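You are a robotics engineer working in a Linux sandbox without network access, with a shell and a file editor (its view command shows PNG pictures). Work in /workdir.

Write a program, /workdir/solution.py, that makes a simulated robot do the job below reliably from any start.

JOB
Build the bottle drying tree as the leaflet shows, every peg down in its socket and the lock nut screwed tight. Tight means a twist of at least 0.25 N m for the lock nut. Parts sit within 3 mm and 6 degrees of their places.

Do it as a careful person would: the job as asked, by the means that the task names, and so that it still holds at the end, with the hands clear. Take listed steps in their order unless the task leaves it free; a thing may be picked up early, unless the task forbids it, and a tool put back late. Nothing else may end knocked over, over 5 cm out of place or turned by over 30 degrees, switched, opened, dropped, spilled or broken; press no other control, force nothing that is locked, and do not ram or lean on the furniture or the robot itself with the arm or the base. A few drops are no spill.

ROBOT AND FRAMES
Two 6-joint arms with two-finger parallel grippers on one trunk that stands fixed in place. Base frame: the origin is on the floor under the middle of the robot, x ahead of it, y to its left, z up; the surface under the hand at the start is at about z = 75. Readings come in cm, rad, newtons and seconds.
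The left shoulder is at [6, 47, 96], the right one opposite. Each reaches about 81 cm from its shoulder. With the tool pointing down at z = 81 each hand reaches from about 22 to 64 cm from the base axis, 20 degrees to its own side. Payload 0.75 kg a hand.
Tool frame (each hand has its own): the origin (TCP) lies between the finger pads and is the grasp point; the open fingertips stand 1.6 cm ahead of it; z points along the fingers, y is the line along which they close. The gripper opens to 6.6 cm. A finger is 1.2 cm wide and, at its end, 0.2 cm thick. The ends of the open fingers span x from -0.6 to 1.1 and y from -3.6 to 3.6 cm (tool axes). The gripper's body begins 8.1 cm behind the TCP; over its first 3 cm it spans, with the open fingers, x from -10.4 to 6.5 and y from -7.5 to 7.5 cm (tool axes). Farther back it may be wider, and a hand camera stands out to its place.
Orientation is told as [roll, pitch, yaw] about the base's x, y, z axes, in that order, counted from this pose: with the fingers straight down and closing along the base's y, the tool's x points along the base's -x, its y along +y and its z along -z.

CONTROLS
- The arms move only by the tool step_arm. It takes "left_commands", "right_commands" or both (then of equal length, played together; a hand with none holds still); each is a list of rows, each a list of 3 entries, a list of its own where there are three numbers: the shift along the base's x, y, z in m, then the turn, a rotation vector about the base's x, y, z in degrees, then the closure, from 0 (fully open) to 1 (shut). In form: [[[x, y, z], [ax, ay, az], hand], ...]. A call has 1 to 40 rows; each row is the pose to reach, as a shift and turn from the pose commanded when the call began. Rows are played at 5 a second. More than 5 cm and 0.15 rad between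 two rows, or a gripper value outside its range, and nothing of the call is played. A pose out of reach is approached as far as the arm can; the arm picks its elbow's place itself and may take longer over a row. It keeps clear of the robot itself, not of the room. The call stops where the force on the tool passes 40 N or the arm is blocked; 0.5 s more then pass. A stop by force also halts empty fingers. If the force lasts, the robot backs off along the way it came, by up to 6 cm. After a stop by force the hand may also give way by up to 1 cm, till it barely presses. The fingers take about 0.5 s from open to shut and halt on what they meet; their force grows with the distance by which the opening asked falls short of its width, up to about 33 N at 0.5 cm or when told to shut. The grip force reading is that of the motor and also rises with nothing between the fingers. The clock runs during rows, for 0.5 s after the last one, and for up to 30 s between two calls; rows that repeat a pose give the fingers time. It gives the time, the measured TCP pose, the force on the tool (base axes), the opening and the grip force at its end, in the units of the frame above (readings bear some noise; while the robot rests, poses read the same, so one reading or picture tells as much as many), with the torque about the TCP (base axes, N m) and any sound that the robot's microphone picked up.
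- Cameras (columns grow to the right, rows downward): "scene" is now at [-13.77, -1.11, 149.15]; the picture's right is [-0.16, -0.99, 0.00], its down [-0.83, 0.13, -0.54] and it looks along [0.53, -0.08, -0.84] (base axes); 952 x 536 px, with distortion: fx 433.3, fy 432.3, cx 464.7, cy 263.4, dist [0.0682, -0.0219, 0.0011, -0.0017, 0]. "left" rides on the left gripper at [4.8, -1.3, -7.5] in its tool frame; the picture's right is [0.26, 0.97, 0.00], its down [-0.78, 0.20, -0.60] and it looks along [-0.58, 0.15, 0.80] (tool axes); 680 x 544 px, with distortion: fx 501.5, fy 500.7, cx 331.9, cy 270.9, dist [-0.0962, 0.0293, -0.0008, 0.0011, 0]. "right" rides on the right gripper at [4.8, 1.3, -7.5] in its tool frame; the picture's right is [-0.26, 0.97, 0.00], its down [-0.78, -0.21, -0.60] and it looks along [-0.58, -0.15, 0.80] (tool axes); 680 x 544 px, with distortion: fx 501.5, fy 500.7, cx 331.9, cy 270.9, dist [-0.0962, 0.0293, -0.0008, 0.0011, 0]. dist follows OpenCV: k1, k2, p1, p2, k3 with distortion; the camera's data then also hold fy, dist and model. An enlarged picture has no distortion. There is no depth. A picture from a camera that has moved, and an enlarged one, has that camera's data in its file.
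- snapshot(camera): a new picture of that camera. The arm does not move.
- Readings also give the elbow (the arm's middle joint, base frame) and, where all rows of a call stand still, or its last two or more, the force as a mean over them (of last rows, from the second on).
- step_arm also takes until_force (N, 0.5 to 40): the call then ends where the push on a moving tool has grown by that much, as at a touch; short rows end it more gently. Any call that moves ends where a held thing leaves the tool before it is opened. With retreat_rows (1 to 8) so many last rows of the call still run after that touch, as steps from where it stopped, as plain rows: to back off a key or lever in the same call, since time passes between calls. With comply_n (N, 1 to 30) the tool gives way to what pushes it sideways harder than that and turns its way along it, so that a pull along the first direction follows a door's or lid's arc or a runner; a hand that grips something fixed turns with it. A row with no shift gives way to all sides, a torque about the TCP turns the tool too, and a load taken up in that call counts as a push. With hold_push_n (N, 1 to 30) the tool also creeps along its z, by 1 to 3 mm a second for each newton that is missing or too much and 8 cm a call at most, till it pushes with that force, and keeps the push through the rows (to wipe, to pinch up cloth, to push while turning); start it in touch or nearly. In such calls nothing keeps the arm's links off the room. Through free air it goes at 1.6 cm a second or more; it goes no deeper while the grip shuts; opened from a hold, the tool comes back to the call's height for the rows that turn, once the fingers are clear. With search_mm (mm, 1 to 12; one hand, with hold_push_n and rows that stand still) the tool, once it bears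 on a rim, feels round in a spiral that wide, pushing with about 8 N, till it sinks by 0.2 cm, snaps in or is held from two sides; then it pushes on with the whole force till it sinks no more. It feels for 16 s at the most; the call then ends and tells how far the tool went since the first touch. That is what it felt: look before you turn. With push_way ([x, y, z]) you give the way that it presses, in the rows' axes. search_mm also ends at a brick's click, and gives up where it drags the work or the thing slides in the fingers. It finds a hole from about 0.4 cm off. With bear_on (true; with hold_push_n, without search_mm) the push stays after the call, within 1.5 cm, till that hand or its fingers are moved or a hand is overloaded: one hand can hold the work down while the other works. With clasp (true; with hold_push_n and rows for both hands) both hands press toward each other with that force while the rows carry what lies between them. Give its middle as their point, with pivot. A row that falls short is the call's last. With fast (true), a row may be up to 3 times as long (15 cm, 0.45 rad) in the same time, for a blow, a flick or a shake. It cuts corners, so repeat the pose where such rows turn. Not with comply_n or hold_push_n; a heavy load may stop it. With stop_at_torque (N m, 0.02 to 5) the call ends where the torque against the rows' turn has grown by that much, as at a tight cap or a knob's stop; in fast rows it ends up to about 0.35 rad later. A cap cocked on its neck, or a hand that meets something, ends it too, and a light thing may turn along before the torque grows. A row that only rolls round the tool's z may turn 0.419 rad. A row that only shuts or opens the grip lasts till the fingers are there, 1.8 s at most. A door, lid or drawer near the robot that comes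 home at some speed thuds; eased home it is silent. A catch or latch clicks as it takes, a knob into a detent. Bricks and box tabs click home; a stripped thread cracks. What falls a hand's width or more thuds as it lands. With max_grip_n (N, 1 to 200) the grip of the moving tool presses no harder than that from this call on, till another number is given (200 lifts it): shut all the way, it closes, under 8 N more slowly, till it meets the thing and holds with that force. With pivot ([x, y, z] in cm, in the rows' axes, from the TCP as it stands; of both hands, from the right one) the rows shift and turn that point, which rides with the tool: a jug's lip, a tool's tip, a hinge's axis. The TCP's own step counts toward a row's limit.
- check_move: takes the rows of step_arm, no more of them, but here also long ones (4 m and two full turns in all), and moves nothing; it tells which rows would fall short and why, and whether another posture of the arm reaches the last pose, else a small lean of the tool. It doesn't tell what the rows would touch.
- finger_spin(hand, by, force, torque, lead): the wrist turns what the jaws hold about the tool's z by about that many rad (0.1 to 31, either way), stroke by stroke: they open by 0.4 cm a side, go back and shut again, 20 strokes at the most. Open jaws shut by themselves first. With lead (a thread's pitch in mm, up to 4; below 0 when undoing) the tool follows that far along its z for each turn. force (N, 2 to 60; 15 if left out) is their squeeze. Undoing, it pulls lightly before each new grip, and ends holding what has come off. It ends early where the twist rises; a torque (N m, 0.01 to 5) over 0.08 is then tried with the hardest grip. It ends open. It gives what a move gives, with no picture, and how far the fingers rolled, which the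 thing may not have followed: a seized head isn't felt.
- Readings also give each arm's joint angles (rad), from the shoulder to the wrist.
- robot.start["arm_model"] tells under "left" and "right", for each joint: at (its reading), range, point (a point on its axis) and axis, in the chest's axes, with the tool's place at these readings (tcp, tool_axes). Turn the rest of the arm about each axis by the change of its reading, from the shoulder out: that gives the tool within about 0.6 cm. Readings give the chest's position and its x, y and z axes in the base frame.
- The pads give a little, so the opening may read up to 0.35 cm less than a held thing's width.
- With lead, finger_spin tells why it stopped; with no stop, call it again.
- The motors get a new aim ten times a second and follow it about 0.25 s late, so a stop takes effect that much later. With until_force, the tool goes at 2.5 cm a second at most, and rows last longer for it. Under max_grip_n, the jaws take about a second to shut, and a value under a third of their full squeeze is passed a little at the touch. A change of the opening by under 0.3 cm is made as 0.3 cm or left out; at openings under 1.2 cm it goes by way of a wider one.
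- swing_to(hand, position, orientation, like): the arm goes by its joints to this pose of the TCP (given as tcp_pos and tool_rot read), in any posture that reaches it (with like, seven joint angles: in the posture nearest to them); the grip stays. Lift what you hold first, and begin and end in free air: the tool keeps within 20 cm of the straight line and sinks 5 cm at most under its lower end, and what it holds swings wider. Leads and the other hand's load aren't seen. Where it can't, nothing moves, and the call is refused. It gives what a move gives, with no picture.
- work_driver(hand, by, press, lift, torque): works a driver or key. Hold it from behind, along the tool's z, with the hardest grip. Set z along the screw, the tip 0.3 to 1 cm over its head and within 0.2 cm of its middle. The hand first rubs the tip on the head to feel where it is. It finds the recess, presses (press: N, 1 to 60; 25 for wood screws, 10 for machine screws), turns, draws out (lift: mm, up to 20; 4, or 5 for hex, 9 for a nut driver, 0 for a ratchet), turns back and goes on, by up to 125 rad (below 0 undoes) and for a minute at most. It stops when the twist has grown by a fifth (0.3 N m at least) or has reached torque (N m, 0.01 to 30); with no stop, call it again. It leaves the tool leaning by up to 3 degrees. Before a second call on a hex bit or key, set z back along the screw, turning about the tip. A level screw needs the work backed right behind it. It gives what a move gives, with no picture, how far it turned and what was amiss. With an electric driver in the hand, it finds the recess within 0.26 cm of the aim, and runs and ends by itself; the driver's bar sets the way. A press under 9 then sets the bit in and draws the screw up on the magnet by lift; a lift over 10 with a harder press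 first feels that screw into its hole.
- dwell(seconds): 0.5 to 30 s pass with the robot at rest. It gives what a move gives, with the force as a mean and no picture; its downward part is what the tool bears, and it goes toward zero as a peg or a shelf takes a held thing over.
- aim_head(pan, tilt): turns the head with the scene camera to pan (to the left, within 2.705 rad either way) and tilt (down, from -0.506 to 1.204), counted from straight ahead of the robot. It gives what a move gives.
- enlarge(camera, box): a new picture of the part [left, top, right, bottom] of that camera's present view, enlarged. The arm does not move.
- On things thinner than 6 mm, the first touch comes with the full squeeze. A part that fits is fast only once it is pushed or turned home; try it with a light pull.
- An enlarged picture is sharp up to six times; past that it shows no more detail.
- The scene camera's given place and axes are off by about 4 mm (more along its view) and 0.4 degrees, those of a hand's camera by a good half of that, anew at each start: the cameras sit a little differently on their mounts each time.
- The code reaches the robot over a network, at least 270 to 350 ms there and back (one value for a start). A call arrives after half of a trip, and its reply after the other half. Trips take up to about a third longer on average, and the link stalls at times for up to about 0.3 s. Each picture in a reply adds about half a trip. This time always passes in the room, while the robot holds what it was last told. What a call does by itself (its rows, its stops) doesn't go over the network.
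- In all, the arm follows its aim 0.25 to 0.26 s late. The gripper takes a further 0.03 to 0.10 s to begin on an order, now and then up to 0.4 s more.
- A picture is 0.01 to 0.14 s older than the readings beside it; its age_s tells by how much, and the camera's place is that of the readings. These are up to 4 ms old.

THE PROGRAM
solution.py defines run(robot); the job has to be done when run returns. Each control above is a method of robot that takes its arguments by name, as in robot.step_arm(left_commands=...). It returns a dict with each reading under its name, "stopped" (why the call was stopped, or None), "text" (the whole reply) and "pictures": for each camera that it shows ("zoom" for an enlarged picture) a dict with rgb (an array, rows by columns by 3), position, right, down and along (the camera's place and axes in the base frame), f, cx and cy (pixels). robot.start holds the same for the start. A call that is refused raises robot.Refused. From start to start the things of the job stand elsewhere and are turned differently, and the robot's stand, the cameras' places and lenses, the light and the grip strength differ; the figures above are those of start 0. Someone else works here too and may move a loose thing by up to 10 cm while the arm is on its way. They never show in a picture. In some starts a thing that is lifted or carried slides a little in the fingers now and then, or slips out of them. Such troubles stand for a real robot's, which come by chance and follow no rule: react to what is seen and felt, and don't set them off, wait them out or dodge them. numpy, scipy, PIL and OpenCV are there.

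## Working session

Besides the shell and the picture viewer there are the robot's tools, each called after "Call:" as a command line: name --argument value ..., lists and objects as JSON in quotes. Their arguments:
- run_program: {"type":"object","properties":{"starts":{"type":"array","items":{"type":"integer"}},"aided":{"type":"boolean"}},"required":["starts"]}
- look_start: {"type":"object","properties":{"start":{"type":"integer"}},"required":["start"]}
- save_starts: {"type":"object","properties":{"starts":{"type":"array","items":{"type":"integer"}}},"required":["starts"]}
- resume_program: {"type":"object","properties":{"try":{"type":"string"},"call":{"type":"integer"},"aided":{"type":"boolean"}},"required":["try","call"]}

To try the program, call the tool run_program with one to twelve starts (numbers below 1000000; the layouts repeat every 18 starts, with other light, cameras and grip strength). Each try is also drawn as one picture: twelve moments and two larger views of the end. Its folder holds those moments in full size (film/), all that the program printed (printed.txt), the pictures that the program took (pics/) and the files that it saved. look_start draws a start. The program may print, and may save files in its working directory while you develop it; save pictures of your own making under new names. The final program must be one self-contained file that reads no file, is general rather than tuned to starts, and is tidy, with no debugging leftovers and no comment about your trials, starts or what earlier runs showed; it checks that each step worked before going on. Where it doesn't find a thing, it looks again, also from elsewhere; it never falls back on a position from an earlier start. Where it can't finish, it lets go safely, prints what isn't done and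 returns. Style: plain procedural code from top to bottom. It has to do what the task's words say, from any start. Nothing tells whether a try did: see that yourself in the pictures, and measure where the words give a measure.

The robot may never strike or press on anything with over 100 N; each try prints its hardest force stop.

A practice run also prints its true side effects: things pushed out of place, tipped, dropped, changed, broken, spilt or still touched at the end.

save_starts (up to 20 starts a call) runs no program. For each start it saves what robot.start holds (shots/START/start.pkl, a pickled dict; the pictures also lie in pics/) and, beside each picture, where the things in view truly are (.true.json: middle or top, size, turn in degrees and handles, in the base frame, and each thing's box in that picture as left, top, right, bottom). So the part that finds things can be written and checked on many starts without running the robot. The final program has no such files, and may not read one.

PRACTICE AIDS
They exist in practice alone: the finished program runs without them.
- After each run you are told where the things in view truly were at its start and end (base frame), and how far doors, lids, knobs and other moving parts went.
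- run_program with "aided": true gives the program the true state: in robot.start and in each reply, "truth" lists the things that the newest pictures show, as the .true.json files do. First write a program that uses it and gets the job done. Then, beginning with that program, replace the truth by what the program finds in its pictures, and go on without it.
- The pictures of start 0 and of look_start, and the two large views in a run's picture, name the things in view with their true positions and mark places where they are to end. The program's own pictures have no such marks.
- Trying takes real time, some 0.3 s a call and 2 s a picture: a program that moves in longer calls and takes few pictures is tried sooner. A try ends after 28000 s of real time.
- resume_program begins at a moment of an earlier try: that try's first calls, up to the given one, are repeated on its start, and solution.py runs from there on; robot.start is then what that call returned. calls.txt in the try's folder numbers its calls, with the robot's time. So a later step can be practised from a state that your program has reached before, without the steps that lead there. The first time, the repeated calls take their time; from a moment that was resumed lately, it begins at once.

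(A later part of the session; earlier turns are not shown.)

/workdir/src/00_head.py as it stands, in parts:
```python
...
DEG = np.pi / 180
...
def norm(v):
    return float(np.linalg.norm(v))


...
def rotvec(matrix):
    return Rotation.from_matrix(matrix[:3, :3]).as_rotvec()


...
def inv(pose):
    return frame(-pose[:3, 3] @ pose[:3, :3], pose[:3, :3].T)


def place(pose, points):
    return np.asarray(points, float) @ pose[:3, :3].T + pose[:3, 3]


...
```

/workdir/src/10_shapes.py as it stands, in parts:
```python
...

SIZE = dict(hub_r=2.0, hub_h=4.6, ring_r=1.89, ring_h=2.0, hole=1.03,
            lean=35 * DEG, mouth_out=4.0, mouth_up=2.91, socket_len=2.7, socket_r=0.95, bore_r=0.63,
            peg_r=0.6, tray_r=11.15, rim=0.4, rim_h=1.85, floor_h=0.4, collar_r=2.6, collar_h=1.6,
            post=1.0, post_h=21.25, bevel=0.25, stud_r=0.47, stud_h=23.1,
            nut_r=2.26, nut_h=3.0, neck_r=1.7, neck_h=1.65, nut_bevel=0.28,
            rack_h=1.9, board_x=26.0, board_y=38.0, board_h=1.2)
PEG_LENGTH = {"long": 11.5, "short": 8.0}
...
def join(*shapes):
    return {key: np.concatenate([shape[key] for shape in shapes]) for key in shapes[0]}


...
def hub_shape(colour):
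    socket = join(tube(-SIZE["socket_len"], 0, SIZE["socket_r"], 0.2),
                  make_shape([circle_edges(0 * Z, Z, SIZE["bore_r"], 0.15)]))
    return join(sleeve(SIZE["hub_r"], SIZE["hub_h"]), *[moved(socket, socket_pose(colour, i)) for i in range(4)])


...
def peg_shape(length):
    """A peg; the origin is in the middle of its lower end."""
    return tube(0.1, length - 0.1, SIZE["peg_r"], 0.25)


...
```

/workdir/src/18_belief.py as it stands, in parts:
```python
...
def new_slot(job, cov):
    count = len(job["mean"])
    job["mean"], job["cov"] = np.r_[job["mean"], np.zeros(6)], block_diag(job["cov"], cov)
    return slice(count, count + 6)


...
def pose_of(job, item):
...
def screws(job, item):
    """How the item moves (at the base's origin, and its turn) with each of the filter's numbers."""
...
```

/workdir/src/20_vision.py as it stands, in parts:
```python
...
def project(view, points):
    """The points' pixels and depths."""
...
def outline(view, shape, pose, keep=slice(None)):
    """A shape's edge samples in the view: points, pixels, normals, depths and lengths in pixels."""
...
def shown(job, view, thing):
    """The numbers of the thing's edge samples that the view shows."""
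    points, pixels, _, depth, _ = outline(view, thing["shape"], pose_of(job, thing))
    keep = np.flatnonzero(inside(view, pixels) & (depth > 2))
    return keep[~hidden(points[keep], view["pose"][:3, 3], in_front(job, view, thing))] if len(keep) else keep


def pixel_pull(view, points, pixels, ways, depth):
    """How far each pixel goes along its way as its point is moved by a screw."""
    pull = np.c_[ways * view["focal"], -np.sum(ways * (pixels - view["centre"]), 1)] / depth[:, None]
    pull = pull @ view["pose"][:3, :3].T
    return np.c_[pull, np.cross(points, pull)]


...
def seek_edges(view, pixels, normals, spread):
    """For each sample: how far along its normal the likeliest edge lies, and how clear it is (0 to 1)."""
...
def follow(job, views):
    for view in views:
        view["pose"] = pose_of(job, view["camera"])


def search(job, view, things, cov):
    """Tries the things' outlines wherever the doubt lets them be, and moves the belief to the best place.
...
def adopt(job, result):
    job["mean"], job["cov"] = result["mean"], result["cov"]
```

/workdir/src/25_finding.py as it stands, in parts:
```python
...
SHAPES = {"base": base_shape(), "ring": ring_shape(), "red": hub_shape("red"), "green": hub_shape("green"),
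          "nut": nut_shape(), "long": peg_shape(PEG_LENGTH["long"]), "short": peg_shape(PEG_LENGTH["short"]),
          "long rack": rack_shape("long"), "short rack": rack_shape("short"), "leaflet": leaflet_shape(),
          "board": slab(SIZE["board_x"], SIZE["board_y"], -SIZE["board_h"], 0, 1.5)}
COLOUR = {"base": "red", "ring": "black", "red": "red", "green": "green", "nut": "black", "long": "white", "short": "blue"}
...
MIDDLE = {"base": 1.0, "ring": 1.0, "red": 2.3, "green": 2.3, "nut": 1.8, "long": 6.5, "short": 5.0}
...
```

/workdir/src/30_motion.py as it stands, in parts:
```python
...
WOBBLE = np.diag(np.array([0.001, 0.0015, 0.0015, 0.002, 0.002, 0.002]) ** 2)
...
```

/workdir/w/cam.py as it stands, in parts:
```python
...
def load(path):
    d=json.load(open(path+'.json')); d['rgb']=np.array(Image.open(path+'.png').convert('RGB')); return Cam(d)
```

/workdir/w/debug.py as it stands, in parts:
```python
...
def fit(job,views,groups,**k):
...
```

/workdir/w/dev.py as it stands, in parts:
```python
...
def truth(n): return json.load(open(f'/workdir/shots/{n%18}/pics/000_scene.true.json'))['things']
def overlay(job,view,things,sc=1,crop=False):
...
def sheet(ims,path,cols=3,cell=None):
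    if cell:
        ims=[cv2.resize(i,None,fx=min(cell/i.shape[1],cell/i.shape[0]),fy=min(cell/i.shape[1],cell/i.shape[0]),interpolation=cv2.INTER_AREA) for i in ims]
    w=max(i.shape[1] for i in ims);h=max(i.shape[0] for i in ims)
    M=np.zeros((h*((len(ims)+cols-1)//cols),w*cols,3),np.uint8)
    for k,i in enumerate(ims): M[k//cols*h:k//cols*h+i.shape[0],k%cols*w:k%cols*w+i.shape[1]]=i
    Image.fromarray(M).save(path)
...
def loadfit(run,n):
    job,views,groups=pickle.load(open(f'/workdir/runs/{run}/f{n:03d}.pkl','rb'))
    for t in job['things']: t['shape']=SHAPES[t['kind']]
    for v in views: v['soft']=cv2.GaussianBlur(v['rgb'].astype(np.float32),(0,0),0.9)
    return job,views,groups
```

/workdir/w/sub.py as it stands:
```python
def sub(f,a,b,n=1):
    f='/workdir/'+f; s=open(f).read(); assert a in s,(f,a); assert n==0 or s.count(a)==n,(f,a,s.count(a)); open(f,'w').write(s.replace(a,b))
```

```bash
cd /workdir && cat w/debug.py w/dev.py w/rf.py w/e5.py w/sub.py
```

```text
# ======== development only
import pickle, time, os
np.set_printoptions(precision=2,suppress=True,linewidth=200)
LOG=open('log.txt','w'); T0=time.time(); DBG={'n':0,'job':None}
def log(*a):
    j=DBG['job']; print('[%5.0f %5.0f]'%(j['reply']['time_s'] if j else 0,time.time()-T0),*a,file=LOG,flush=True)
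_new_job=new_job
def new_job(robot):
    DBG['job']=_new_job(robot); return DBG['job']
def lean(job):
    return {k:v for k,v in job.items() if k not in('robot','overview','reply')}
_look=look; _fit=fit; _observe=observe
def fit(job,views,groups,**k):
    if not DBG.get('obs'): return _fit(job,views,groups,**k)
    DBG['n']+=1; n=DBG['n']; things=[t for g in groups for t in g]
    shapes=[t.pop('shape') for t in job['things']]
    pickle.dump((lean(job),[{k:v for k,v in w.items() if k in('camera','rgb','focal','centre','dist','screens','pose')} for w in views],groups),open('f%03d.pkl'%n,'wb'))
    for t,s in zip(job['things'],shapes): t['shape']=s
    before=[pose_of(job,t) for t in things]; cam=[v['pose'] for v in views]
    r=_fit(job,views,groups,**k); m=job['mean']; job['mean']=r['mean']; follow(job,views); o=[]
    for t,b in zip(things,before):
        if t['seen']>150:
            d=twist_to(b,pose_of(job,t)); o.append('%s %.2f/%d'%(t['kind'],t['match'],t['seen'])+(' d%.2f,%.1f'%(norm(d[:3]),norm(d[3:])/DEG) if norm(d[:3])>.1 or norm(d[3:])>.02 else ''))
    log('fit',n,'surprise %.1f'%r['surprise'],'cam',' '.join('%.2f,%.2f'%(norm(twist_to(c,v['pose'])[:3]),norm(twist_to(c,v['pose'])[3:])/DEG) for c,v in zip(cam,views)),'|',' '.join(o))
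    job['mean']=m; follow(job,views)
    return r
def observe(job,*a,**k):
    DBG['obs']=1
    try: r=_observe(job,*a,**k)
    finally: DBG['obs']=0
    if not r: log('  REJECTED')
    return r
def status(job,arm,goal=None,tag=''):
    h=arm['hand']; r=job['reply']; p=pose_of(job,arm)
    log(tag,h,'tcp',p[:3,3],'' if goal is None else 'miss %s %s'%(twist_to(goal,p)[:3],twist_to(goal,p)[3:]/DEG),'F',r[h+'_force'],'M',r[h+'_moment'],'w',arm['width'],r[h+'_gripper_force'])
def traced(name):
    f=globals()[name]
    def g(job,*a,**k):
        r=f(job,*a,**k); arm=next((x for x in a if isinstance(x,dict) and 'hand' in x),None); goal=next((x for x in a if isinstance(x,np.ndarray) and x.shape==(4,4)),None)
        if arm is not None: status(job,arm,goal,name+('' if r is None else ' %s'%np.round(r,2)))
        return r
    globals()[name]=g
for _n in ('travel','go','settle','set_grip'): traced(_n)
import glob,json,pickle,sys,time,os
from PIL import Image
for _f in sorted(glob.glob('/workdir/src/[0-9]*.py')): exec(compile(open(_f).read(),_f,'exec'))
np.set_printoptions(precision=2,suppress=True,linewidth=200)
def loadpic(path):
    path=path[:-4] if path.endswith('.png') else path
    d=json.load(open(path+'.json')); d['rgb']=np.array(Image.open(path+'.png').convert('RGB')); return d
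class Fake:
    def __init__(s,n): s.start=pickle.load(open(f'/workdir/shots/{n%18}/start.pkl','rb'))
def survey_job(run,n):
    job=new_job(Fake(n)); fs=sorted(glob.glob(f'/workdir/runs/{run}_start{n}/pics/*.png'))[3:]
    for h,arm in job['arms'].items(): arm['read']=backward(h,frame([28,-58*SIDE[h],108],tool_axes(-0.4*SIDE[h],0)))
    P=[loadpic(f) for f in fs[:4]]; cam=job['cameras']['scene']; cam['anchor']=told_pose(P[0])
    V=[make_view(job,cam,p) for p in P]; job['overview']=V[0]
    return job,V
def truth(n): return json.load(open(f'/workdir/shots/{n%18}/pics/000_scene.true.json'))['things']
def overlay(job,view,things,sc=1,crop=False):
    follow(job,[view])
    im=cv2.resize(view['rgb'],None,fx=sc,fy=sc,interpolation=cv2.INTER_CUBIC); allp=[]
    for t in things:
        k=shown(job,view,t)
        if len(k)==0: continue
        P,uv,n,d,l=outline(view,t['shape'],pose_of(job,t),k); gap,cl=seek_edges(view,uv,n,1.2); allp.append(uv)
        for (u,v),g,c in zip(uv,gap,cl):
            cv2.circle(im,(int((u+.5)*sc*16-8),int((v+.5)*sc*16-8)),18,(0,255,0) if abs(g)<1.8 and c>.25 else (0,200,255),-1,cv2.LINE_AA,4)
    if crop and allp:
        a=np.vstack(allp)*sc; lo=np.maximum(a.min(0)-25,0).astype(int); hi=(a.max(0)+25).astype(int); im=im[lo[1]:hi[1],lo[0]:hi[0]]
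    return im
def sheet(ims,path,cols=3,cell=None):
    if cell:
        ims=[cv2.resize(i,None,fx=min(cell/i.shape[1],cell/i.shape[0]),fy=min(cell/i.shape[1],cell/i.shape[0]),interpolation=cv2.INTER_AREA) for i in ims]
    w=max(i.shape[1] for i in ims);h=max(i.shape[0] for i in ims)
    M=np.zeros((h*((len(ims)+cols-1)//cols),w*cols,3),np.uint8)
    for k,i in enumerate(ims): M[k//cols*h:k//cols*h+i.shape[0],k%cols*w:k%cols*w+i.shape[1]]=i
    Image.fromarray(M).save(path)
POST={0:(47,-10.4),2:(57,-5.4),6:(57,-5.4),3:(47,-15.4),16:(47,-15.4),8:(52,-5.4),11:(52,-5.4),17:(52,-5.4),9:(47,-.4),12:(52,-.4)}
def post(n): return np.array([*POST.get(n%18,(47,-5.4)),76.2])
def loadfit(run,n):
    job,views,groups=pickle.load(open(f'/workdir/runs/{run}/f{n:03d}.pkl','rb'))
    for t in job['things']: t['shape']=SHAPES[t['kind']]
    for v in views: v['soft']=cv2.GaussianBlur(v['rgb'].astype(np.float32),(0,0),0.9)
    return job,views,groups
# rf.py run n [n..] : replay fits; overlay before/after
exec(open('w/dev.py').read())
ims=[]; both=os.environ.get('BOTH'); crop=bool(os.environ.get('CROP'))
for n in sys.argv[2:]:
    job,views,groups=loadfit(sys.argv[1],int(n)); T=[t for g in groups for t in g]
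    if both: ims+=[overlay(job,v,T,crop=crop) for v in views]
    t0=time.time(); r=fit(job,views,groups); adopt(job,r); print(n,'%.1fs'%(time.time()-t0),'surprise %.1f'%r['surprise'],' '.join('%s %.2f/%d'%(t['kind'],t['match'],t['seen']) for t in T if t['seen']>150))
    ims+=[overlay(job,v,T,crop=crop) for v in views]
sheet(ims,'w/a.png',int(os.environ.get('COLS',2)),int(os.environ.get('CELL',700)))
def run(robot):
    log({k:v for k,v in os.environ.items() if 'THREAD' in k},os.cpu_count(),os.getcwd(),os.path.exists('/workdir/NOTES.md'))
    job=new_job(robot); survey(job); log('survey')
    for h in ('right','left'):
        arm=job['arms'][h]; calibrate(job,arm)
        b=pose_of(job,job['base'])[:3,3]; toward=heading(b-shoulder(h))
        for z,turn,tilt,d in ((20,0,40,16),(20,-30,45,18),(20,30,45,18),(4,10,30,24),(12,-10,42,30)):
            try: travel(job,arm,gaze(job,arm,b+z*Z,toward+turn*DEG,tilt*DEG,d))
            except Trouble as e: log(e); continue
            observe(job,[h])
        if h=='right':
            nut=[t for t in job['things'] if t['kind']=='nut'][0]; p=pose_of(job,nut)[:3,3]
            for turn,tilt in ((0,10),(25,35),(-25,35)):
                try: travel(job,arm,gaze(job,arm,p+Z,heading(p-shoulder(h))+turn*DEG,tilt*DEG,17))
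                except Trouble as e: log(e); continue
                observe(job,[h])
        travel(job,arm,rest_pose(h))
        log(h,job['mean'][arm['offset']]/DEG,np.sqrt(np.diag(job['cov'])[arm['offset']])/DEG,job['mean'][job['cameras'][h]['slot']])
    for z,r in ((20,7),(3,12)): observe(job,['scene'],b+z*Z,r)
    observe(job,['scene'],p,5)
def sub(f,a,b,n=1):
    f='/workdir/'+f; s=open(f).read(); assert a in s,(f,a); assert n==0 or s.count(a)==n,(f,a,s.count(a)); open(f,'w').write(s.replace(a,b))
```

View /workdir/start0/pics/000_scene.png

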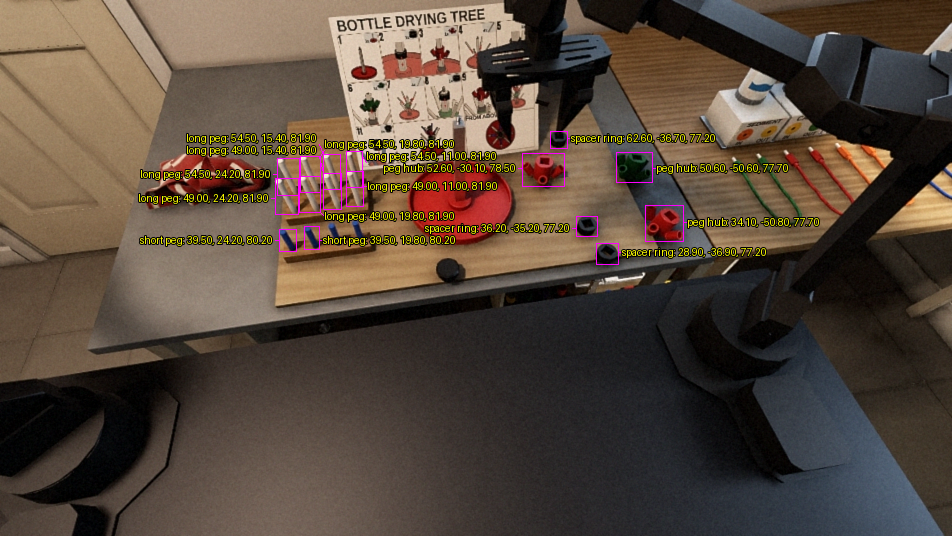

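```bash
cd /workdir && export OMP_NUM_THREADS=1 && cat runs/008_start1/log.txt | cut -c1-260; echo; cat runs/008_start2/log.txt | cut -c1-330
```

```text
[    0     0] {'OPENBLAS_NUM_THREADS': '1', 'OMP_NUM_THREADS': '1'} 2 /workdir/runs/008_start1 True
[    6    23] survey
[   20    31] travel right tcp [ 32.64 -17.96 104.41] miss [ 0.08 -0.1  -0.03] [ 0.05 -0.21 -0.11] F [-7.1, -9.3, -5.2] M [-0.15, 0.17, 0.06] w 6.6 0.0
[   20    34] fit 1 surprise 21.1 cam 0.17,4.56 | base 0.90/3059 d1.15,0.6 long 0.89/187 d1.17,0.5 long 0.93/186 d1.21,0.5 long 0.93/182 d1.21,0.5 ring 0.59/357 d1.15,0.7 red 0.72/933 d1.21,0.4 nut 0.42/493 d1.02,0.4
[   24    37] travel right tcp [ 25.96 -10.25 100.72] miss [-0.1  -0.03 -0.14] [-0.37  0.28  0.1 ] F [0.4, -0.4, 5.1] M [-0.23, 0.1, -0.11] w 6.6 0.1
[   24    39] fit 2 surprise 2.3 cam 0.20,0.25 | base 0.87/3116 d0.17,0.1 ring 0.99/363 d0.19,0.2 red 0.71/636 d0.20,0.1
[   29    43] travel right tcp [ 38.71 -26.57 100.89] miss [-0.02  0.05  0.02] [-0.06 -0.09  0.14] F [11.6, 6.7, 2.5] M [-0.15, 0.16, 0.05] w 6.6 0.1
[   29    46] fit 3 surprise 6.4 cam 0.06,0.26 | base 0.86/3024 long 0.83/183 long 0.91/168 long 0.87/160 long 0.90/153 red 0.88/868
[   33    49] travel right tcp [43.05 -9.4  99.21] miss [0.04 0.08 0.12] [ 0.02 -0.25  0.03] F [-9.1, -10.6, -0.3] M [-0.23, 0.28, -0.02] w 6.6 0.1
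[   33    51] fit 4 surprise 6.2 cam 0.28,0.14 | base 0.91/1156 d0.12,0.1 long 0.92/288 long 0.89/279 long 0.87/245 long 0.92/197 long 0.82/193 long 0.78/162
[   37    53] travel right tcp [39.35 -6.68 99.06] miss [-0.06  0.1   0.04] [0.03 0.26 0.12] F [-5.6, -13.9, -2.1] M [0.26, 0.05, 0.24] w 6.6 0.1
[   37    55] fit 5 surprise 1.0 cam 0.11,0.13 | base 0.83/976 long 0.84/164
[   43    59] travel right tcp [ 45.   -13.56  99.  ] miss [-0.08 -0.16 -0.02] [-0.01 -0.05 -0.09] F [6.3, 5.0, -1.8] M [-0.01, -0.27, -0.14] w 6.6 0.1
[   43    62] fit 6 surprise 1.6 cam 0.09,0.04 | base 0.85/1004 long 0.71/252 long 0.84/205 short 0.84/185
[   46    64] travel right tcp [ 39.78 -14.96  88.38] miss [0.23 0.03 0.24] [ 0.05  0.03 -0.01] F [2.7, 0.7, 5.3] M [-0.15, 0.3, 0.02] w 6.6 0.0
[   46    66] fit 7 surprise 3.4 cam 0.14,0.13 | base 0.84/3283 d0.11,0.1 long 0.84/281 d0.11,0.1 long 0.77/163 d0.11,0.1 long 0.80/258 d0.11,0.1 long 0.79/242 d0.11,0.1 long 0.75/228 d0.11,0.1
[   50    68] travel right tcp [ 30.52 -14.8   95.17] miss [-0.07  0.24  0.04] [0.44 0.26 0.11] F [7.7, 10.9, -2.4] M [0.22, 0.05, 0.17] w 6.6 0.0
[   50    71] fit 8 surprise 1.8 cam 0.06,0.16 | base 0.83/2508 short 0.82/203 red 0.85/358
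[   54    74] travel right tcp [29.11  7.66 83.91] miss [0.05 0.02 0.15] [ 0.06 -0.02 -0.22] F [-9.5, -22.6, -0.1] M [0.27, -0.17, 0.0] w 6.6 0.0
[   54    76] fit 9 surprise 10.9 cam 0.23,0.31 | long 0.95/160 d0.19,0.1 short 0.94/341 d0.20,0.1 short 0.90/308 d0.20,0.2 short 0.96/207 d0.20,0.1 short 0.93/159 d0.20,0.1 nut 0.87/1089 d0.20,0.1
[   59    80] travel right tcp [30.9   4.68 81.14] miss [-0.26 -0.06  0.07] [-0.24 -0.04  0.  ] F [0.9, 1.7, 5.4] M [-0.11, 0.29, 0.13] w 6.6 0.1
[   59    82] fit 10 surprise 1.4 cam 0.06,0.06 | short 0.78/211 short 0.90/285 short 0.94/246 short 0.92/216 nut 0.82/964
[   63    86] travel right tcp [25.8   7.45 81.08] miss [ 0.03 -0.13  0.02] [ 0.23 -0.11 -0.01] F [-2.2, -9.1, 4.0] M [-0.14, -0.01, -0.17] w 6.6 0.1
[   63    88] fit 11 surprise 3.2 cam 0.08,0.11 | long 0.71/325 long 0.93/304 long 0.51/286 long 0.63/195 long 0.70/285 long 0.61/269 short 0.87/294 short 0.91/270 short 0.91/249 short 0.88/232 nut 0.76/982
[   74    98] travel right tcp [ 28.05 -55.94 107.86] miss [ 0.05  0.06 -0.14] [ 0.26 -0.05  0.02] F [10.5, -3.3, 6.0] M [-0.16, -0.21, -0.03] w 6.6 0.1
[   74    98] right [-1.11 -0.21  0.43  4.79 -1.82 -1.9 ] [0.28 0.13 0.14 0.08 0.07 0.27] [ 0.07 -0.08 -0.13 -0.   -0.   -0.  ]
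[   80   103] travel left tcp [ 34.     8.41 104.65] miss [ 0.01 -0.02  0.05] [-0.01 -0.01  0.04] F [-5.9, 9.4, -1.9] M [0.12, 0.21, -0.05] w 6.6 0.0
[   80   106] fit 12 surprise 4.7 cam 1.48,3.94 | base 0.57/3162 d0.29,0.3 long 0.02/261 d0.38,0.3 long 0.05/223 d0.39,0.3 ring 0.69/417 d0.21,0.3 ring 0.37/267 d0.23,0.2 red 0.56/671 d0.26,0.3 green 0.40/580 d0.23,0.3
[   80   106]   REJECTED

[    0     0] {'OPENBLAS_NUM_THREADS': '1', 'OMP_NUM_THREADS': '1'} 2 /workdir/runs/008_start2 True
[    5    21] survey
[   20    30] travel right tcp [ 41.17 -15.73 104.65] miss [ 0.06 -0.08  0.03] [-0.12 -0.11 -0.08] F [-10.5, -10.5, -5.4] M [-0.09, 0.24, 0.03] w 6.59 0.1
[   20    33] fit 1 surprise 3.7 cam 0.22,2.34 | base 0.87/3089 d0.36,0.3 long 0.90/192 d0.37,0.1 long 0.89/189 d0.38,0.1 ring 0.80/377 d0.36,0.2
[   24    36] travel right tcp [ 35.21  -7.55 101.1 ] miss [-0.06 -0.04  0.04] [-0.11  0.36 -0.  ] F [0.3, 1.4, 6.3] M [-0.26, 0.19, -0.12] w 6.59 0.1
[   24    38] fit 2 surprise 3.3 cam 0.32,0.50 | base 0.81/3068 d0.24,0.1 ring 0.82/273 d0.25,0.1 ring 0.90/196 d0.25,0.1 ring 0.75/313 d0.25,0.0
[   29    42] travel right tcp [ 46.62 -24.85 100.9 ] miss [ 0.13  0.01 -0.16] [-0.   -0.14 -0.32] F [13.0, 6.3, 0.1] M [-0.01, -0.24, -0.09] w 6.59 0.1
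[   29    45] fit 3 surprise 5.1 cam 0.09,0.21 | base 0.83/3117 long 0.88/190 long 0.81/180 long 0.77/172 long 0.76/182 long 0.84/173 long 0.76/165 ring 0.80/318 nut 0.87/479
[   33    48] travel right tcp [51.7  -9.18 99.41] miss [-0.03 -0.09  0.04] [-0.1  -0.18 -0.02] F [-12.5, -11.1, -0.7] M [-0.17, 0.29, -0.06] w 6.59 0.1
[   33    49] fit 4 surprise 4.3 cam 0.16,0.12 | base 0.89/1182 long 0.91/257 long 0.87/280 long 0.89/208 long 0.57/209 long 0.66/181
[   36    52] travel right tcp [48.33 -6.03 99.31] miss [-0.01  0.08  0.  ] [ 0.25 -0.11  0.24] F [-8.2, -14.7, -2.3] M [0.25, -0.03, 0.18] w 6.59 0.0
[   36    54] fit 5 surprise 2.4 cam 0.12,0.10 | base 0.88/973 d0.12,0.2
[   42    57] travel right tcp [ 53.37 -13.12  99.19] miss [-0.06 -0.01 -0.12] [-0.2  -0.03 -0.06] F [13.7, 8.5, -0.3] M [-0.1, 0.16, 0.13] w 6.59 0.0
[   42    60] fit 6 surprise 2.7 cam 0.14,0.14 | base 0.80/1048 d0.13,0.1 long 0.83/258 d0.13,0.0 long 0.84/243 d0.14,0.1 long 0.85/224 d0.14,0.1 long 0.72/208 d0.14,0.0 long 0.75/194 d0.14,0.1 short 0.84/172 d0.13,0.0
[   45    62] travel right tcp [ 47.73 -14.16  88.46] miss [-0.04  0.04  0.04] [ 0.16 -0.04  0.05] F [14.3, 8.7, -3.4] M [-0.16, 0.3, 0.01] w 6.59 0.0
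[   45    64] fit 7 surprise 2.2 cam 0.05,0.18 | base 0.84/3259 long 0.74/264 long 0.69/249
[   49    67] travel right tcp [ 38.87 -13.48  95.41] miss [ 0.05 -0.03 -0.  ] [-0.36  0.11 -0.24] F [8.7, 11.7, -1.6] M [-0.25, 0.1, -0.2] w 6.59 0.0
[   49    70] fit 8 surprise 1.3 cam 0.05,0.11 | base 0.84/2518 ring 0.75/418
[   53    73] travel right tcp [35.74 -2.48 83.98] miss [-0.02  0.05  0.03] [ 0.04  0.1  -0.06] F [-8.9, -14.7, 0.4] M [0.22, -0.26, 0.02] w 6.59 0.1
[   53    74] fit 9 surprise 10.7 cam 0.25,0.22 | base 0.73/722 d0.15,0.0 short 0.95/181 d0.15,0.0 short 0.95/152 d0.15,0.0 nut 0.77/1063 d0.15,0.2
[   58    78] travel right tcp [37.35 -5.82 81.08] miss [ 0.07 -0.11 -0.21] [-0.41  0.12  0.13] F [1.5, 1.2, 4.4] M [0.0, 0.21, 0.18] w 6.59 0.0
[   58    80] fit 10 surprise 10.5 cam 0.20,0.22 | base 0.71/190 d0.10,0.0 long 0.70/289 d0.10,0.0 long 0.59/269 d0.10,0.0 long 0.80/245 d0.10,0.0 long 0.75/224 d0.10,0.0 long 0.47/161 d0.10,0.0 short 0.77/227 d0.10,0.1 short 0.83/202 short 0.83/182 short 0.87/166 nut 0.69/916 d0.12,0.1
[   62    84] travel right tcp [32.68 -1.91 81.47] miss [0.18 0.12 0.17] [ 0.18 -0.36  0.1 ] F [-2.9, -9.8, 3.6] M [0.16, 0.09, 0.16] w 6.59 0.1
[   62    87] fit 11 surprise 8.0 cam 0.17,0.30 | base 0.76/1127 long 0.68/275 long 0.68/264 long 0.57/183 long 0.76/156 long 0.64/244 short 0.88/244 nut 0.64/968
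[   72    93] travel right tcp [ 27.91 -55.8  107.73] miss [-0.09  0.2  -0.27] [0.37 0.57 0.58] F [10.7, -2.6, 3.6] M [-0.19, -0.31, 0.0] w 6.59 0.0
[   72    93] right [-0.19 -0.06 -0.52  2.24  0.54 -0.23] [0.29 0.18 0.18 0.08 0.07 0.27] [ 0.04  0.17  0.23 -0.    0.    0.  ]
[   78    99] travel left tcp [ 42.29   7.05 104.88] miss [ 0.05 -0.02  0.1 ] [-0.29 -0.29  0.25] F [-5.7, 8.0, -1.8] M [0.22, 0.3, 0.07] w 6.59 0.1
[   78   102] fit 12 surprise 5.5 cam 0.40,3.82 | base 0.85/2992 d0.35,0.3 long 0.99/265 d0.42,0.3 long 0.99/254 d0.44,0.3 ring 0.95/239 d0.31,0.2 red 0.88/399 d0.33,0.3
[   82   105] travel left tcp [ 48.58  15.56 101.22] miss [-0.09 -0.05  0.01] [ 0.36 -0.02 -0.11] F [18.4, -11.3, 4.1] M [0.29, 0.26, -0.16] w 6.59 0.0
[   82   107] fit 13 surprise 4.7 cam 0.06,0.09 | base 0.79/3082 long 0.97/167 long 0.85/217 ring 0.89/189 ring 0.83/210 ring 0.88/198 red 0.66/188 green 0.80/407 d0.35,0.0
[   87   110] travel left tcp [ 35.47  -0.51 101.19] miss [-0.04 -0.11 -0.01] [-0.09  0.04 -0.39] F [-8.8, 20.9, -6.7] M [-0.32, 0.0, -0.14] w 6.59 0.2
[   87   112] fit 14 surprise 0.9 cam 0.04,0.07 | base 0.85/3125 long 0.81/196 long 0.97/169 ring 0.99/262
[   91   115] travel left tcp [52.66 -0.61 99.23] miss [ 0.03  0.02 -0.  ] [-0.13  0.07 -0.14] F [-10.7, 10.0, -1.5] M [0.3, 0.23, 0.02] w 6.59 0.0
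[   91   117] fit 15 surprise 4.7 cam 0.11,0.10 | base 0.84/1217 d0.17,0.1 ring 0.95/322 d0.16,0.4 red 0.48/369 d0.18,0.2 green 0.79/264 d0.14,0.2
[   95   119] travel left tcp [54.95  3.18 99.28] miss [ 0.19 -0.02  0.12] [ 0.1  -0.53  0.27] F [-12.8, 7.6, -1.0] M [-0.06, -0.27, 0.23] w 6.59 0.1
[   95   122] fit 16 surprise 3.0 cam 0.11,0.18 | base 0.81/940 ring 0.95/253 ring 0.96/299 ring 0.94/219 green 0.75/466 red 0.85/668
[  100   125] travel left tcp [48.97 -3.13 98.96] miss [ 0.04  0.12 -0.21] [0.19 0.21 0.12] F [-8.9, 13.8, -1.8] M [-0.07, 0.08, -0.04] w 6.59 0.1
[  100   127] fit 17 surprise 0.6 cam 0.04,0.08 | base 0.85/1095
[  103   129] travel left tcp [46.24  1.53 88.32] miss [-0.06  0.04  0.03] [-0.15  0.21  0.45] F [13.5, -16.3, -2.6] M [0.39, 0.14, 0.03] w 6.59 0.0
[  103   131] fit 18 surprise 1.3 cam 0.07,0.07 | base 0.80/3277
[  107   133] travel left tcp [44.73 10.23 95.24] miss [-0.   -0.1  -0.03] [ 0.23  0.15 -0.27] F [12.0, -10.7, -0.4] M [0.25, 0.25, -0.18] w 6.59 0.0
[  107   135] fit 19 surprise 1.5 cam 0.08,0.12 | base 0.82/2508 ring 0.73/164 ring 0.85/234 red 0.82/443
[  114   140] travel left tcp [ 27.8   55.94 107.91] miss [-0.2  -0.06 -0.09] [-0.19  0.43  0.24] F [9.8, 3.6, 4.2] M [0.04, -0.35, -0.03] w 6.59 0.0
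[  114   140] left [ 1.28  0.22 -0.17 -3.29 -0.52 -0.76] [0.09 0.18 0.23 0.1  0.1  0.27] [-0.04  0.13 -0.16 -0.   -0.    0.  ]
[  114   142] fit 20 surprise 4.6 cam 0.05,0.03 | base 0.85/2038
[  114   144] fit 21 surprise 4.1 cam 0.05,0.03 | base 0.84/4835 ring 0.99/516
[  114   146] fit 22 surprise 0.2 cam 0.01,0.00 | base 0.93/1311 nut 0.80/1034
```

```bash
cd /workdir && export OMP_NUM_THREADS=1 && cat > w/t.py <<'EOF'
exec(open('w/dev.py').read())
# robustness of first look: perturb the arm offsets about the converged value and refit
rng=np.random.default_rng(1)
def trial(run,n,spreads,passes,N=6):
    job,views,groups=loadfit(run,n); T=[t for g in groups for t in g]
    arm=views[0]['camera']['parent']
    out=[]
    m0=job['mean'].copy()
    t0=time.time()
    r=fit(job,views,groups*passes if 0 else groups,spreads)
    met=sum(t['match']*t['seen'] for t in T)/sum(t['seen'] for t in T)
    print(run,n,spreads,'met %.2f sur %.1f'%(met,r['surprise']),r['mean'][arm['offset']]/DEG,'%.1fs'%(time.time()-t0))
for sp in [(5,4,3,2,1.5,1.2),(12,9,7,5,4,3,2,1.5,1.2),(8,8,6,5,4,3,2,1.5,1.2)]:
    trial('008_start1',12,sp,1)
job,views,groups=loadfit('008_start1',12); v=views[0]; arm=v['camera']['parent']
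cov=job['cov']
for i in range(4):
    follow(job,views); b,c=search(job,v,groups[0],cov); print(b,job['mean'][arm['offset']]/DEG); cov=c
EOF
python3 w/t.py
```

```text
008_start1 12 (5, 4, 3, 2, 1.5, 1.2) met 0.49 sur 4.7 [-0.92  0.86 -0.35 -2.92  1.86 -0.58] 0.6s
008_start1 12 (12, 9, 7, 5, 4, 3, 2, 1.5, 1.2) met 0.83 sur 5.1 [-0.34  0.48 -0.23 -3.59  2.27  0.52] 0.8s
008_start1 12 (8, 8, 6, 5, 4, 3, 2, 1.5, 1.2) met 0.83 sur 5.1 [-0.34  0.48 -0.23 -3.59  2.27  0.52] 0.7s
0.2513083815574646 [-0.87  1.02  0.28 -3.1   0.54 -1.36]
0.21012477576732635 [-0.92  1.06  0.19 -3.18  0.65 -1.3 ]
0.21403424441814423 [-0.94  1.07  0.16 -3.2   0.69 -1.28]
0.2168138176202774 [-0.96  1.08  0.14 -3.22  0.72 -1.27]
```

```bash
cd /workdir && export OMP_NUM_THREADS=1 && cat > w/t.py <<'EOF'
exec(open('w/dev.py').read())
ims=[]
def zoomed(job,v,t,pt,R,sc):
    im=overlay(job,v,[t],sc); uv=project(v,place(pose_of(job,t),pt))[0][0]*sc
    raw=cv2.resize(v['rgb'],None,fx=sc,fy=sc,interpolation=cv2.INTER_CUBIC); raw=(255*(raw/255.)**0.7).astype(np.uint8)
    f=lambda i: cv2.getRectSubPix(i,(R,R),tuple(map(float,uv)))
    return [f(raw),f(im)]
for n,kind,pt,sc in ((4,'base',21.5*Z,2),(15,'base',21.5*Z,2),(9,'nut',1.5*Z,2),(10,'nut',1.5*Z,2),(11,'nut',1.5*Z,2),(7,'base',1.5*Z,2)):
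    job,views,groups=loadfit('008_start2',n); adopt(job,fit(job,views,groups)); t=[t for t in job['things'] if t['kind']==kind][0]
    ims+=zoomed(job,views[0],t,pt,380,sc)
sheet(ims,'w/a.png',4)
EOF
python3 w/t.py
```

```text
(no output)
```

View /workdir/w/a.png

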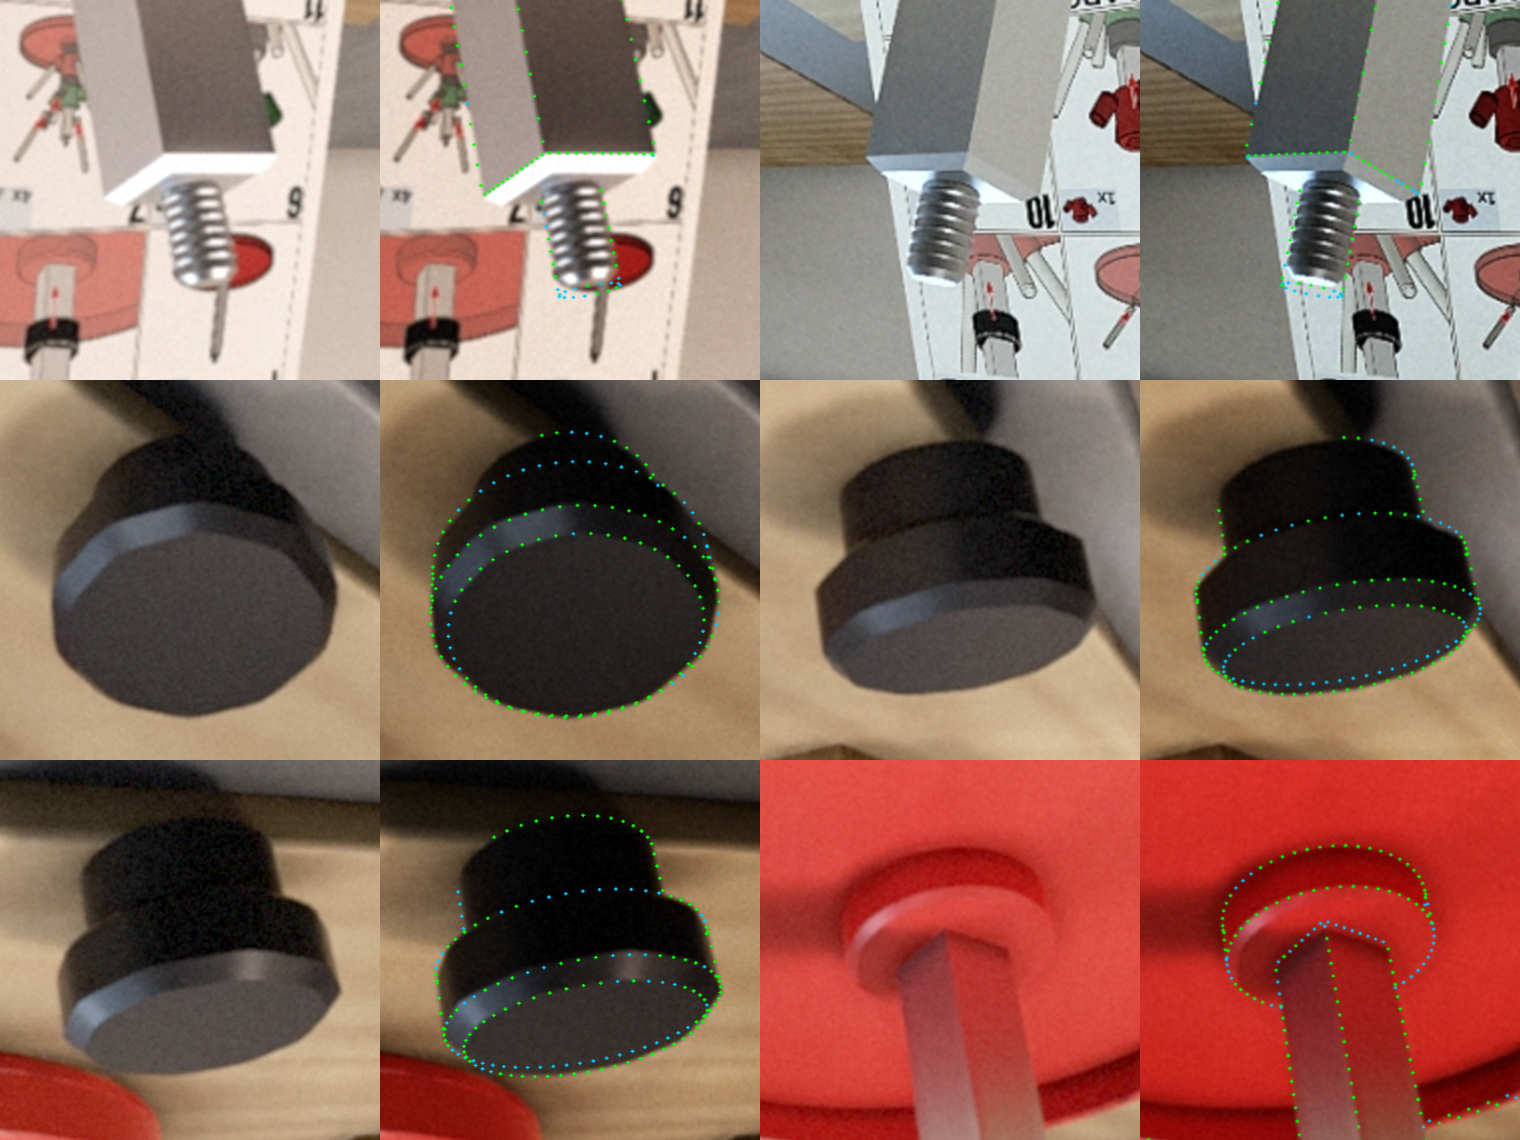

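```bash
cd /workdir && export OMP_NUM_THREADS=1 && cat > w/ba.py <<'EOF'
# ba.py run first last kind key,key,.. : bundle adjust dims over pickled fits (things static)
exec(open('w/dev.py').read())
MAKE={'base':base_shape,'ring':ring_shape,'red':lambda:hub_shape('red'),'green':lambda:hub_shape('green'),'nut':nut_shape,'long':lambda:peg_shape(PEG_LENGTH['long']),'short':lambda:peg_shape(PEG_LENGTH['short'])}
def ba(run,ns,keys):
    job0=loadfit(run,ns[0])[0]; prior=job0['mean'].copy(); P=job0['cov']
    job,_,_=loadfit(run,ns[-1]); job['cov']=P.copy(); V=[]
    for n in ns:
        j,vs,g=loadfit(run,n); r=fit(j,vs,g,(12,9,7,5,4,3,2,1.5,1.2) if n in(1,12) else (5,4,3,2,1.5,1.2))
        for v in vs:
            c=v['camera']
            if c['parent'] is not None:
                a=dict(c['parent']); w=r['mean'][a['wobble']]; a['wobble']=new_slot(job,WOBBLE); job['mean'][a['wobble']]=w; v['camera']=dict(c,parent=a)
            V.append(v)
    prior=np.r_[prior,np.zeros(len(job['mean'])-len(prior))]; stiff=np.linalg.inv(job['cov']); N=len(prior); K=len(keys)
    T=[t for t in job['things'] if t['kind'] in COLOUR]; S0=dict(SIZE)
    for it,spread in enumerate((4,3,2,1.5,1.2,1.2)):
        for k in MAKE: SHAPES[k]=MAKE[k]()
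        for t in T: t['shape']=SHAPES[t['kind']]
        alt=[]
        for key in keys:
            SIZE[key]+=1e-4; alt.append({k:MAKE[k]() for k in set(t['kind'] for t in T)}); SIZE[key]-=1e-4
        follow(job,V); H=block_diag(stiff,np.eye(K)/.15**2); b=np.r_[stiff@(prior-job['mean']),[(S0[k]-SIZE[k])/.15**2 for k in keys]]; met={}
        for v in V:
            for t in T:
                keep=shown(job,v,t)
                if len(keep)<3: continue
                pose=pose_of(job,t); p,px,nm,d,l=outline(v,t['shape'],pose,keep); gap,cl=seek_edges(v,px,nm,spread)
                J=np.c_[pixel_pull(v,p,px,nm,d)@(screws(job,t)-screws(job,v['camera'])),np.array([np.sum((outline(v,a[t['kind']],pose,keep)[1]-px)*nm,1)/1e-4 if len(a[t['kind']]['edges'])==len(t['shape']['edges']) else 0*d for a in alt]).T]
                w=cl*np.minimum(l/15,1)/(1+(gap/.6/spread)**2)**2/(.6*spread)**2
                H+=J.T@(J*w[:,None]); b+=J.T@(gap*w); m=met.setdefault(t['kind'],np.zeros(2)); m+=[l@(np.minimum(cl*2,1)*(np.abs(gap)<1)),l.sum()]
        s=np.linalg.solve(H,b); job['mean']+=s[:N]
        for k,d in zip(keys,s[N:]): SIZE[k]+=d
    sd=np.sqrt(np.diag(np.linalg.inv(H)))[N:]
    print(' '.join('%s %.2f>%.3f(%.3f)'%(k,S0[k],SIZE[k],e) for k,e in zip(keys,sd))); print({k:round(m[0]/m[1],2) for k,m in met.items()})
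    print('base',pose_of(job,job['base'])[:3,3],rotvec(pose_of(job,job['base']))/DEG,'wobble rms',np.sqrt((job['mean'][len(job0['mean']):].reshape(-1,6)**2).mean(0))*1000)
    return job,V
if __name__=='__main__':
    ba(sys.argv[1],list(range(int(sys.argv[2]),int(sys.argv[3])+1)),sys.argv[4].split(','))
EOF
K=tray_r,rim,rim_h,floor_h,collar_r,collar_h,post,post_h,stud_r,stud_h,nut_r,nut_h,neck_r,neck_h,nut_bevel,peg_r,ring_r,ring_h
(python3 w/ba.py 008_start2 1 22 $K > w/o1.txt &  python3 w/ba.py 008_start1 1 12 $K; wait; cat w/o1.txt)
```

```text
tray_r 11.15>11.166(0.009) rim 0.40>0.401(0.007) rim_h 1.85>1.874(0.014) floor_h 0.40>0.438(0.033) collar_r 2.60>2.597(0.011) collar_h 1.60>1.578(0.021) post 1.00>0.993(0.002) post_h 21.25>21.259(0.020) stud_r 0.47>0.466(0.008) stud_h 23.10>23.095(0.030) nut_r 2.26>2.244(0.007) nut_h 3.00>2.972(0.013) neck_r 1.70>1.670(0.010) neck_h 1.65>1.679(0.014) nut_bevel 0.28>0.302(0.006) peg_r 0.60>0.587(0.003) ring_r 1.89>1.855(0.015) ring_h 2.00>2.001(0.040)
{'base': np.float64(0.71), 'long': np.float64(0.65), 'ring': np.float64(0.51), 'red': np.float64(0.61), 'nut': np.float64(0.82), 'short': np.float64(0.8), 'green': np.float64(0.02)}
base [47.88 -4.83 76.16] [ 0.04 -0.01  0.01] wobble rms [0.34 0.67 0.44 0.73 0.59 0.81]
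tray_r 11.15>11.167(0.005) rim 0.40>0.395(0.004) rim_h 1.85>1.874(0.006) floor_h 0.40>0.413(0.015) collar_r 2.60>2.600(0.007) collar_h 1.60>1.581(0.013) post 1.00>0.996(0.001) post_h 21.25>21.256(0.014) stud_r 0.47>0.474(0.006) stud_h 23.10>23.045(0.021) nut_r 2.26>2.247(0.005) nut_h 3.00>2.949(0.013) neck_r 1.70>1.669(0.010) neck_h 1.65>1.665(0.017) nut_bevel 0.28>0.299(0.005) peg_r 0.60>0.609(0.003) ring_r 1.89>1.844(0.006) ring_h 2.00>1.931(0.013)
{'base': np.float64(0.76), 'long': np.float64(0.69), 'ring': np.float64(0.84), 'nut': np.float64(0.72), 'short': np.float64(0.63), 'red': np.float64(0.69), 'green': np.float64(0.69)}
base [57.57 -5.19 76.49] [-0.08 -0.08 -0.31] wobble rms [0.48 0.61 0.39 0.53 0.78 0.75]
```

```bash
cd /workdir && export OMP_NUM_THREADS=1 && python3 - <<'EOF'
exec(open('w/sub.py').read())
f='src/10_shapes.py'
sub(f,'ring_r=1.89','ring_r=1.85'); sub(f,'tray_r=11.15, rim=0.4, rim_h=1.85','tray_r=11.17, rim=0.4, rim_h=1.87'); sub(f,'stud_h=23.1','stud_h=23.0')
sub(f,'nut_r=2.26, nut_h=3.0, neck_r=1.7, neck_h=1.65, nut_bevel=0.28','nut_r=2.25, nut_h=2.97, neck_r=1.67, neck_h=1.67, nut_bevel=0.3')
EOF
cat > w/t.py <<'EOF'
exec(open('w/dev.py').read())
for run,n,s in (('008_start2',22,2),('008_start1',11,1)):
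    job,views,groups=loadfit(run,n); adopt(job,fit(job,views,groups))
    print(run,pose_of(job,job['base'])[:3,3],pose_of(job,job['board'])[:3,3])
    for t in job['things']:
        if t['kind'] in MIDDLE and t['kind'] not in('base','nut'):
            p=pose_of(job,t); c=place(p,[0,0,{'long':5.75,'short':4,'ring':1,'red':2.3,'green':2.3}[t['kind']]])
            tr=min(truth(s),key=lambda u:norm(np.array(u.get('middle',u.get('top')))-c)); d=c-np.array(tr.get('middle',tr.get('top')))
            if norm(d)<2.5: print('  ',t['kind'],c,d)
EOF
python3 w/t.py
```

```text
008_start2 [57.53 -5.26 76.57] [64.54 -5.33 76.47]Traceback (most recent call last):
  File "/workdir/w/t.py", line 8, in <module>
    tr=min(truth(s),key=lambda u:norm(np.array(u.get('middle',u.get('top')))-c)); d=c-np.array(tr.get('middle',tr.get('top')))
  File "/workdir/w/t.py", line 8, in <lambda>
    tr=min(truth(s),key=lambda u:norm(np.array(u.get('middle',u.get('top')))-c)); d=c-np.array(tr.get('middle',tr.get('top')))
                                      ~~~~~~~~~~~~~~~~~~~~~~~~~~~~~~~~~~~~~~^~
TypeError: unsupported operand type(s) for -: 'NoneType' and 'float'
```

```bash
cd /workdir && export OMP_NUM_THREADS=1 && python3 -c "
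import json;d=json.load(open('shots/2/pics/000_scene.true.json'));print(d.keys());print(d['things'][0]);print(d['things'][-1])"; ls runs/008_start2 | grep -v pkl
```

```text
dict_keys(['time_s', 'things'])
{'name': 'spacer ring', 'centre': [52.2, -29.7, 77.2], 'size': [3.8, 3.8, 2.0], 'yaw': 97.0, 'tilt': 0, 'foot_top_z': [76.2, 78.2], 'box': [470, 225, 486, 242]}
{'name': 'short peg', 'centre': [49.5, 24.8, 80.2], 'size': [1.2, 1.2, 8.0], 'yaw': -90.0, 'tilt': 0, 'foot_top_z': [76.2, 84.2], 'box': [221, 283, 241, 304]}
calls.txt
film
film.png
log.txt
pics
printed.txt
solution.py
```

```bash
cd /workdir && export OMP_NUM_THREADS=1 && sed -i "s/u.get('middle',u.get('top'))/u['centre']/; s/tr.get('middle',tr.get('top'))/tr['centre']/" w/t.py && python3 w/t.py
```

```text
008_start2 [57.53 -5.26 76.57] [64.54 -5.33 76.47]
   long [58.95 15.96 82.17] [-0.05 -0.04  0.27]
   long [58.95 20.34 82.17] [-0.05 -0.06  0.27]
   long [58.98 24.73 82.16] [-0.02 -0.07  0.26]
   long [58.99 29.12 82.16] [-0.01 -0.08  0.26]
   long [64.43 15.93 82.18] [-0.07 -0.07  0.28]
   long [64.45 20.32 82.18] [-0.05 -0.08  0.28]
   long [64.46 24.71 82.17] [-0.04 -0.09  0.27]
   long [64.46 29.09 82.17] [-0.04 -0.11  0.27]
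   short [49.57 24.78 80.4 ] [ 0.07 -0.02  0.2 ]
   short [49.58 29.18 80.39] [ 0.08 -0.02  0.19]
   ring [ 60.41 -32.99  77.47] [-0.19  0.11  0.27]
   ring [ 52.06 -29.57  77.46] [-0.14  0.13  0.26]
   ring [ 59.38 -21.73  77.44] [-0.12  0.07  0.24]
   red [ 70.76 -41.11  78.79] [-0.24  0.09  0.29]
   green [ 57.83 -46.72  77.5 ] [-0.17  0.08  0.2 ]
   red [ 43.32 -41.99  78.75] [-0.18  0.21  0.25]
008_start1 [47.76 -4.84 76.29] [54.75 -4.82 76.2 ]
   long [49.11 16.4  81.91] [0.11 0.4  0.01]
   long [49.08 20.79 81.92] [0.08 0.39 0.02]
   long [49.07 25.18 81.93] [0.07 0.38 0.03]
   long [49.04 29.56 81.94] [0.04 0.36 0.04]
   long [54.6  16.41 81.91] [0.1  0.41 0.01]
   long [54.57 20.8  81.92] [0.07 0.4  0.02]
   long [54.57 25.2  81.92] [0.07 0.4  0.02]
   long [54.54 29.58 81.93] [0.04 0.38 0.03]
   short [39.61 25.16 80.18] [ 0.11  0.36 -0.02]
   short [39.59 29.55 80.19] [ 0.09  0.35 -0.01]
   ring [ 30.44 -30.98  77.19] [ 0.24  0.52 -0.01]
   ring [ 31.32 -11.75  77.19] [ 0.22  0.45 -0.01]
   ring [ 45.7  -25.06  77.19] [ 0.2   0.54 -0.01]
   red [ 36.93 -41.61  78.49] [ 0.23  0.59 -0.01]
   red [ 54.21 -24.27  78.45] [ 0.21  0.53 -0.05]
   green [ 52.96 -39.98  78.51] [0.16 0.62 0.01]
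```

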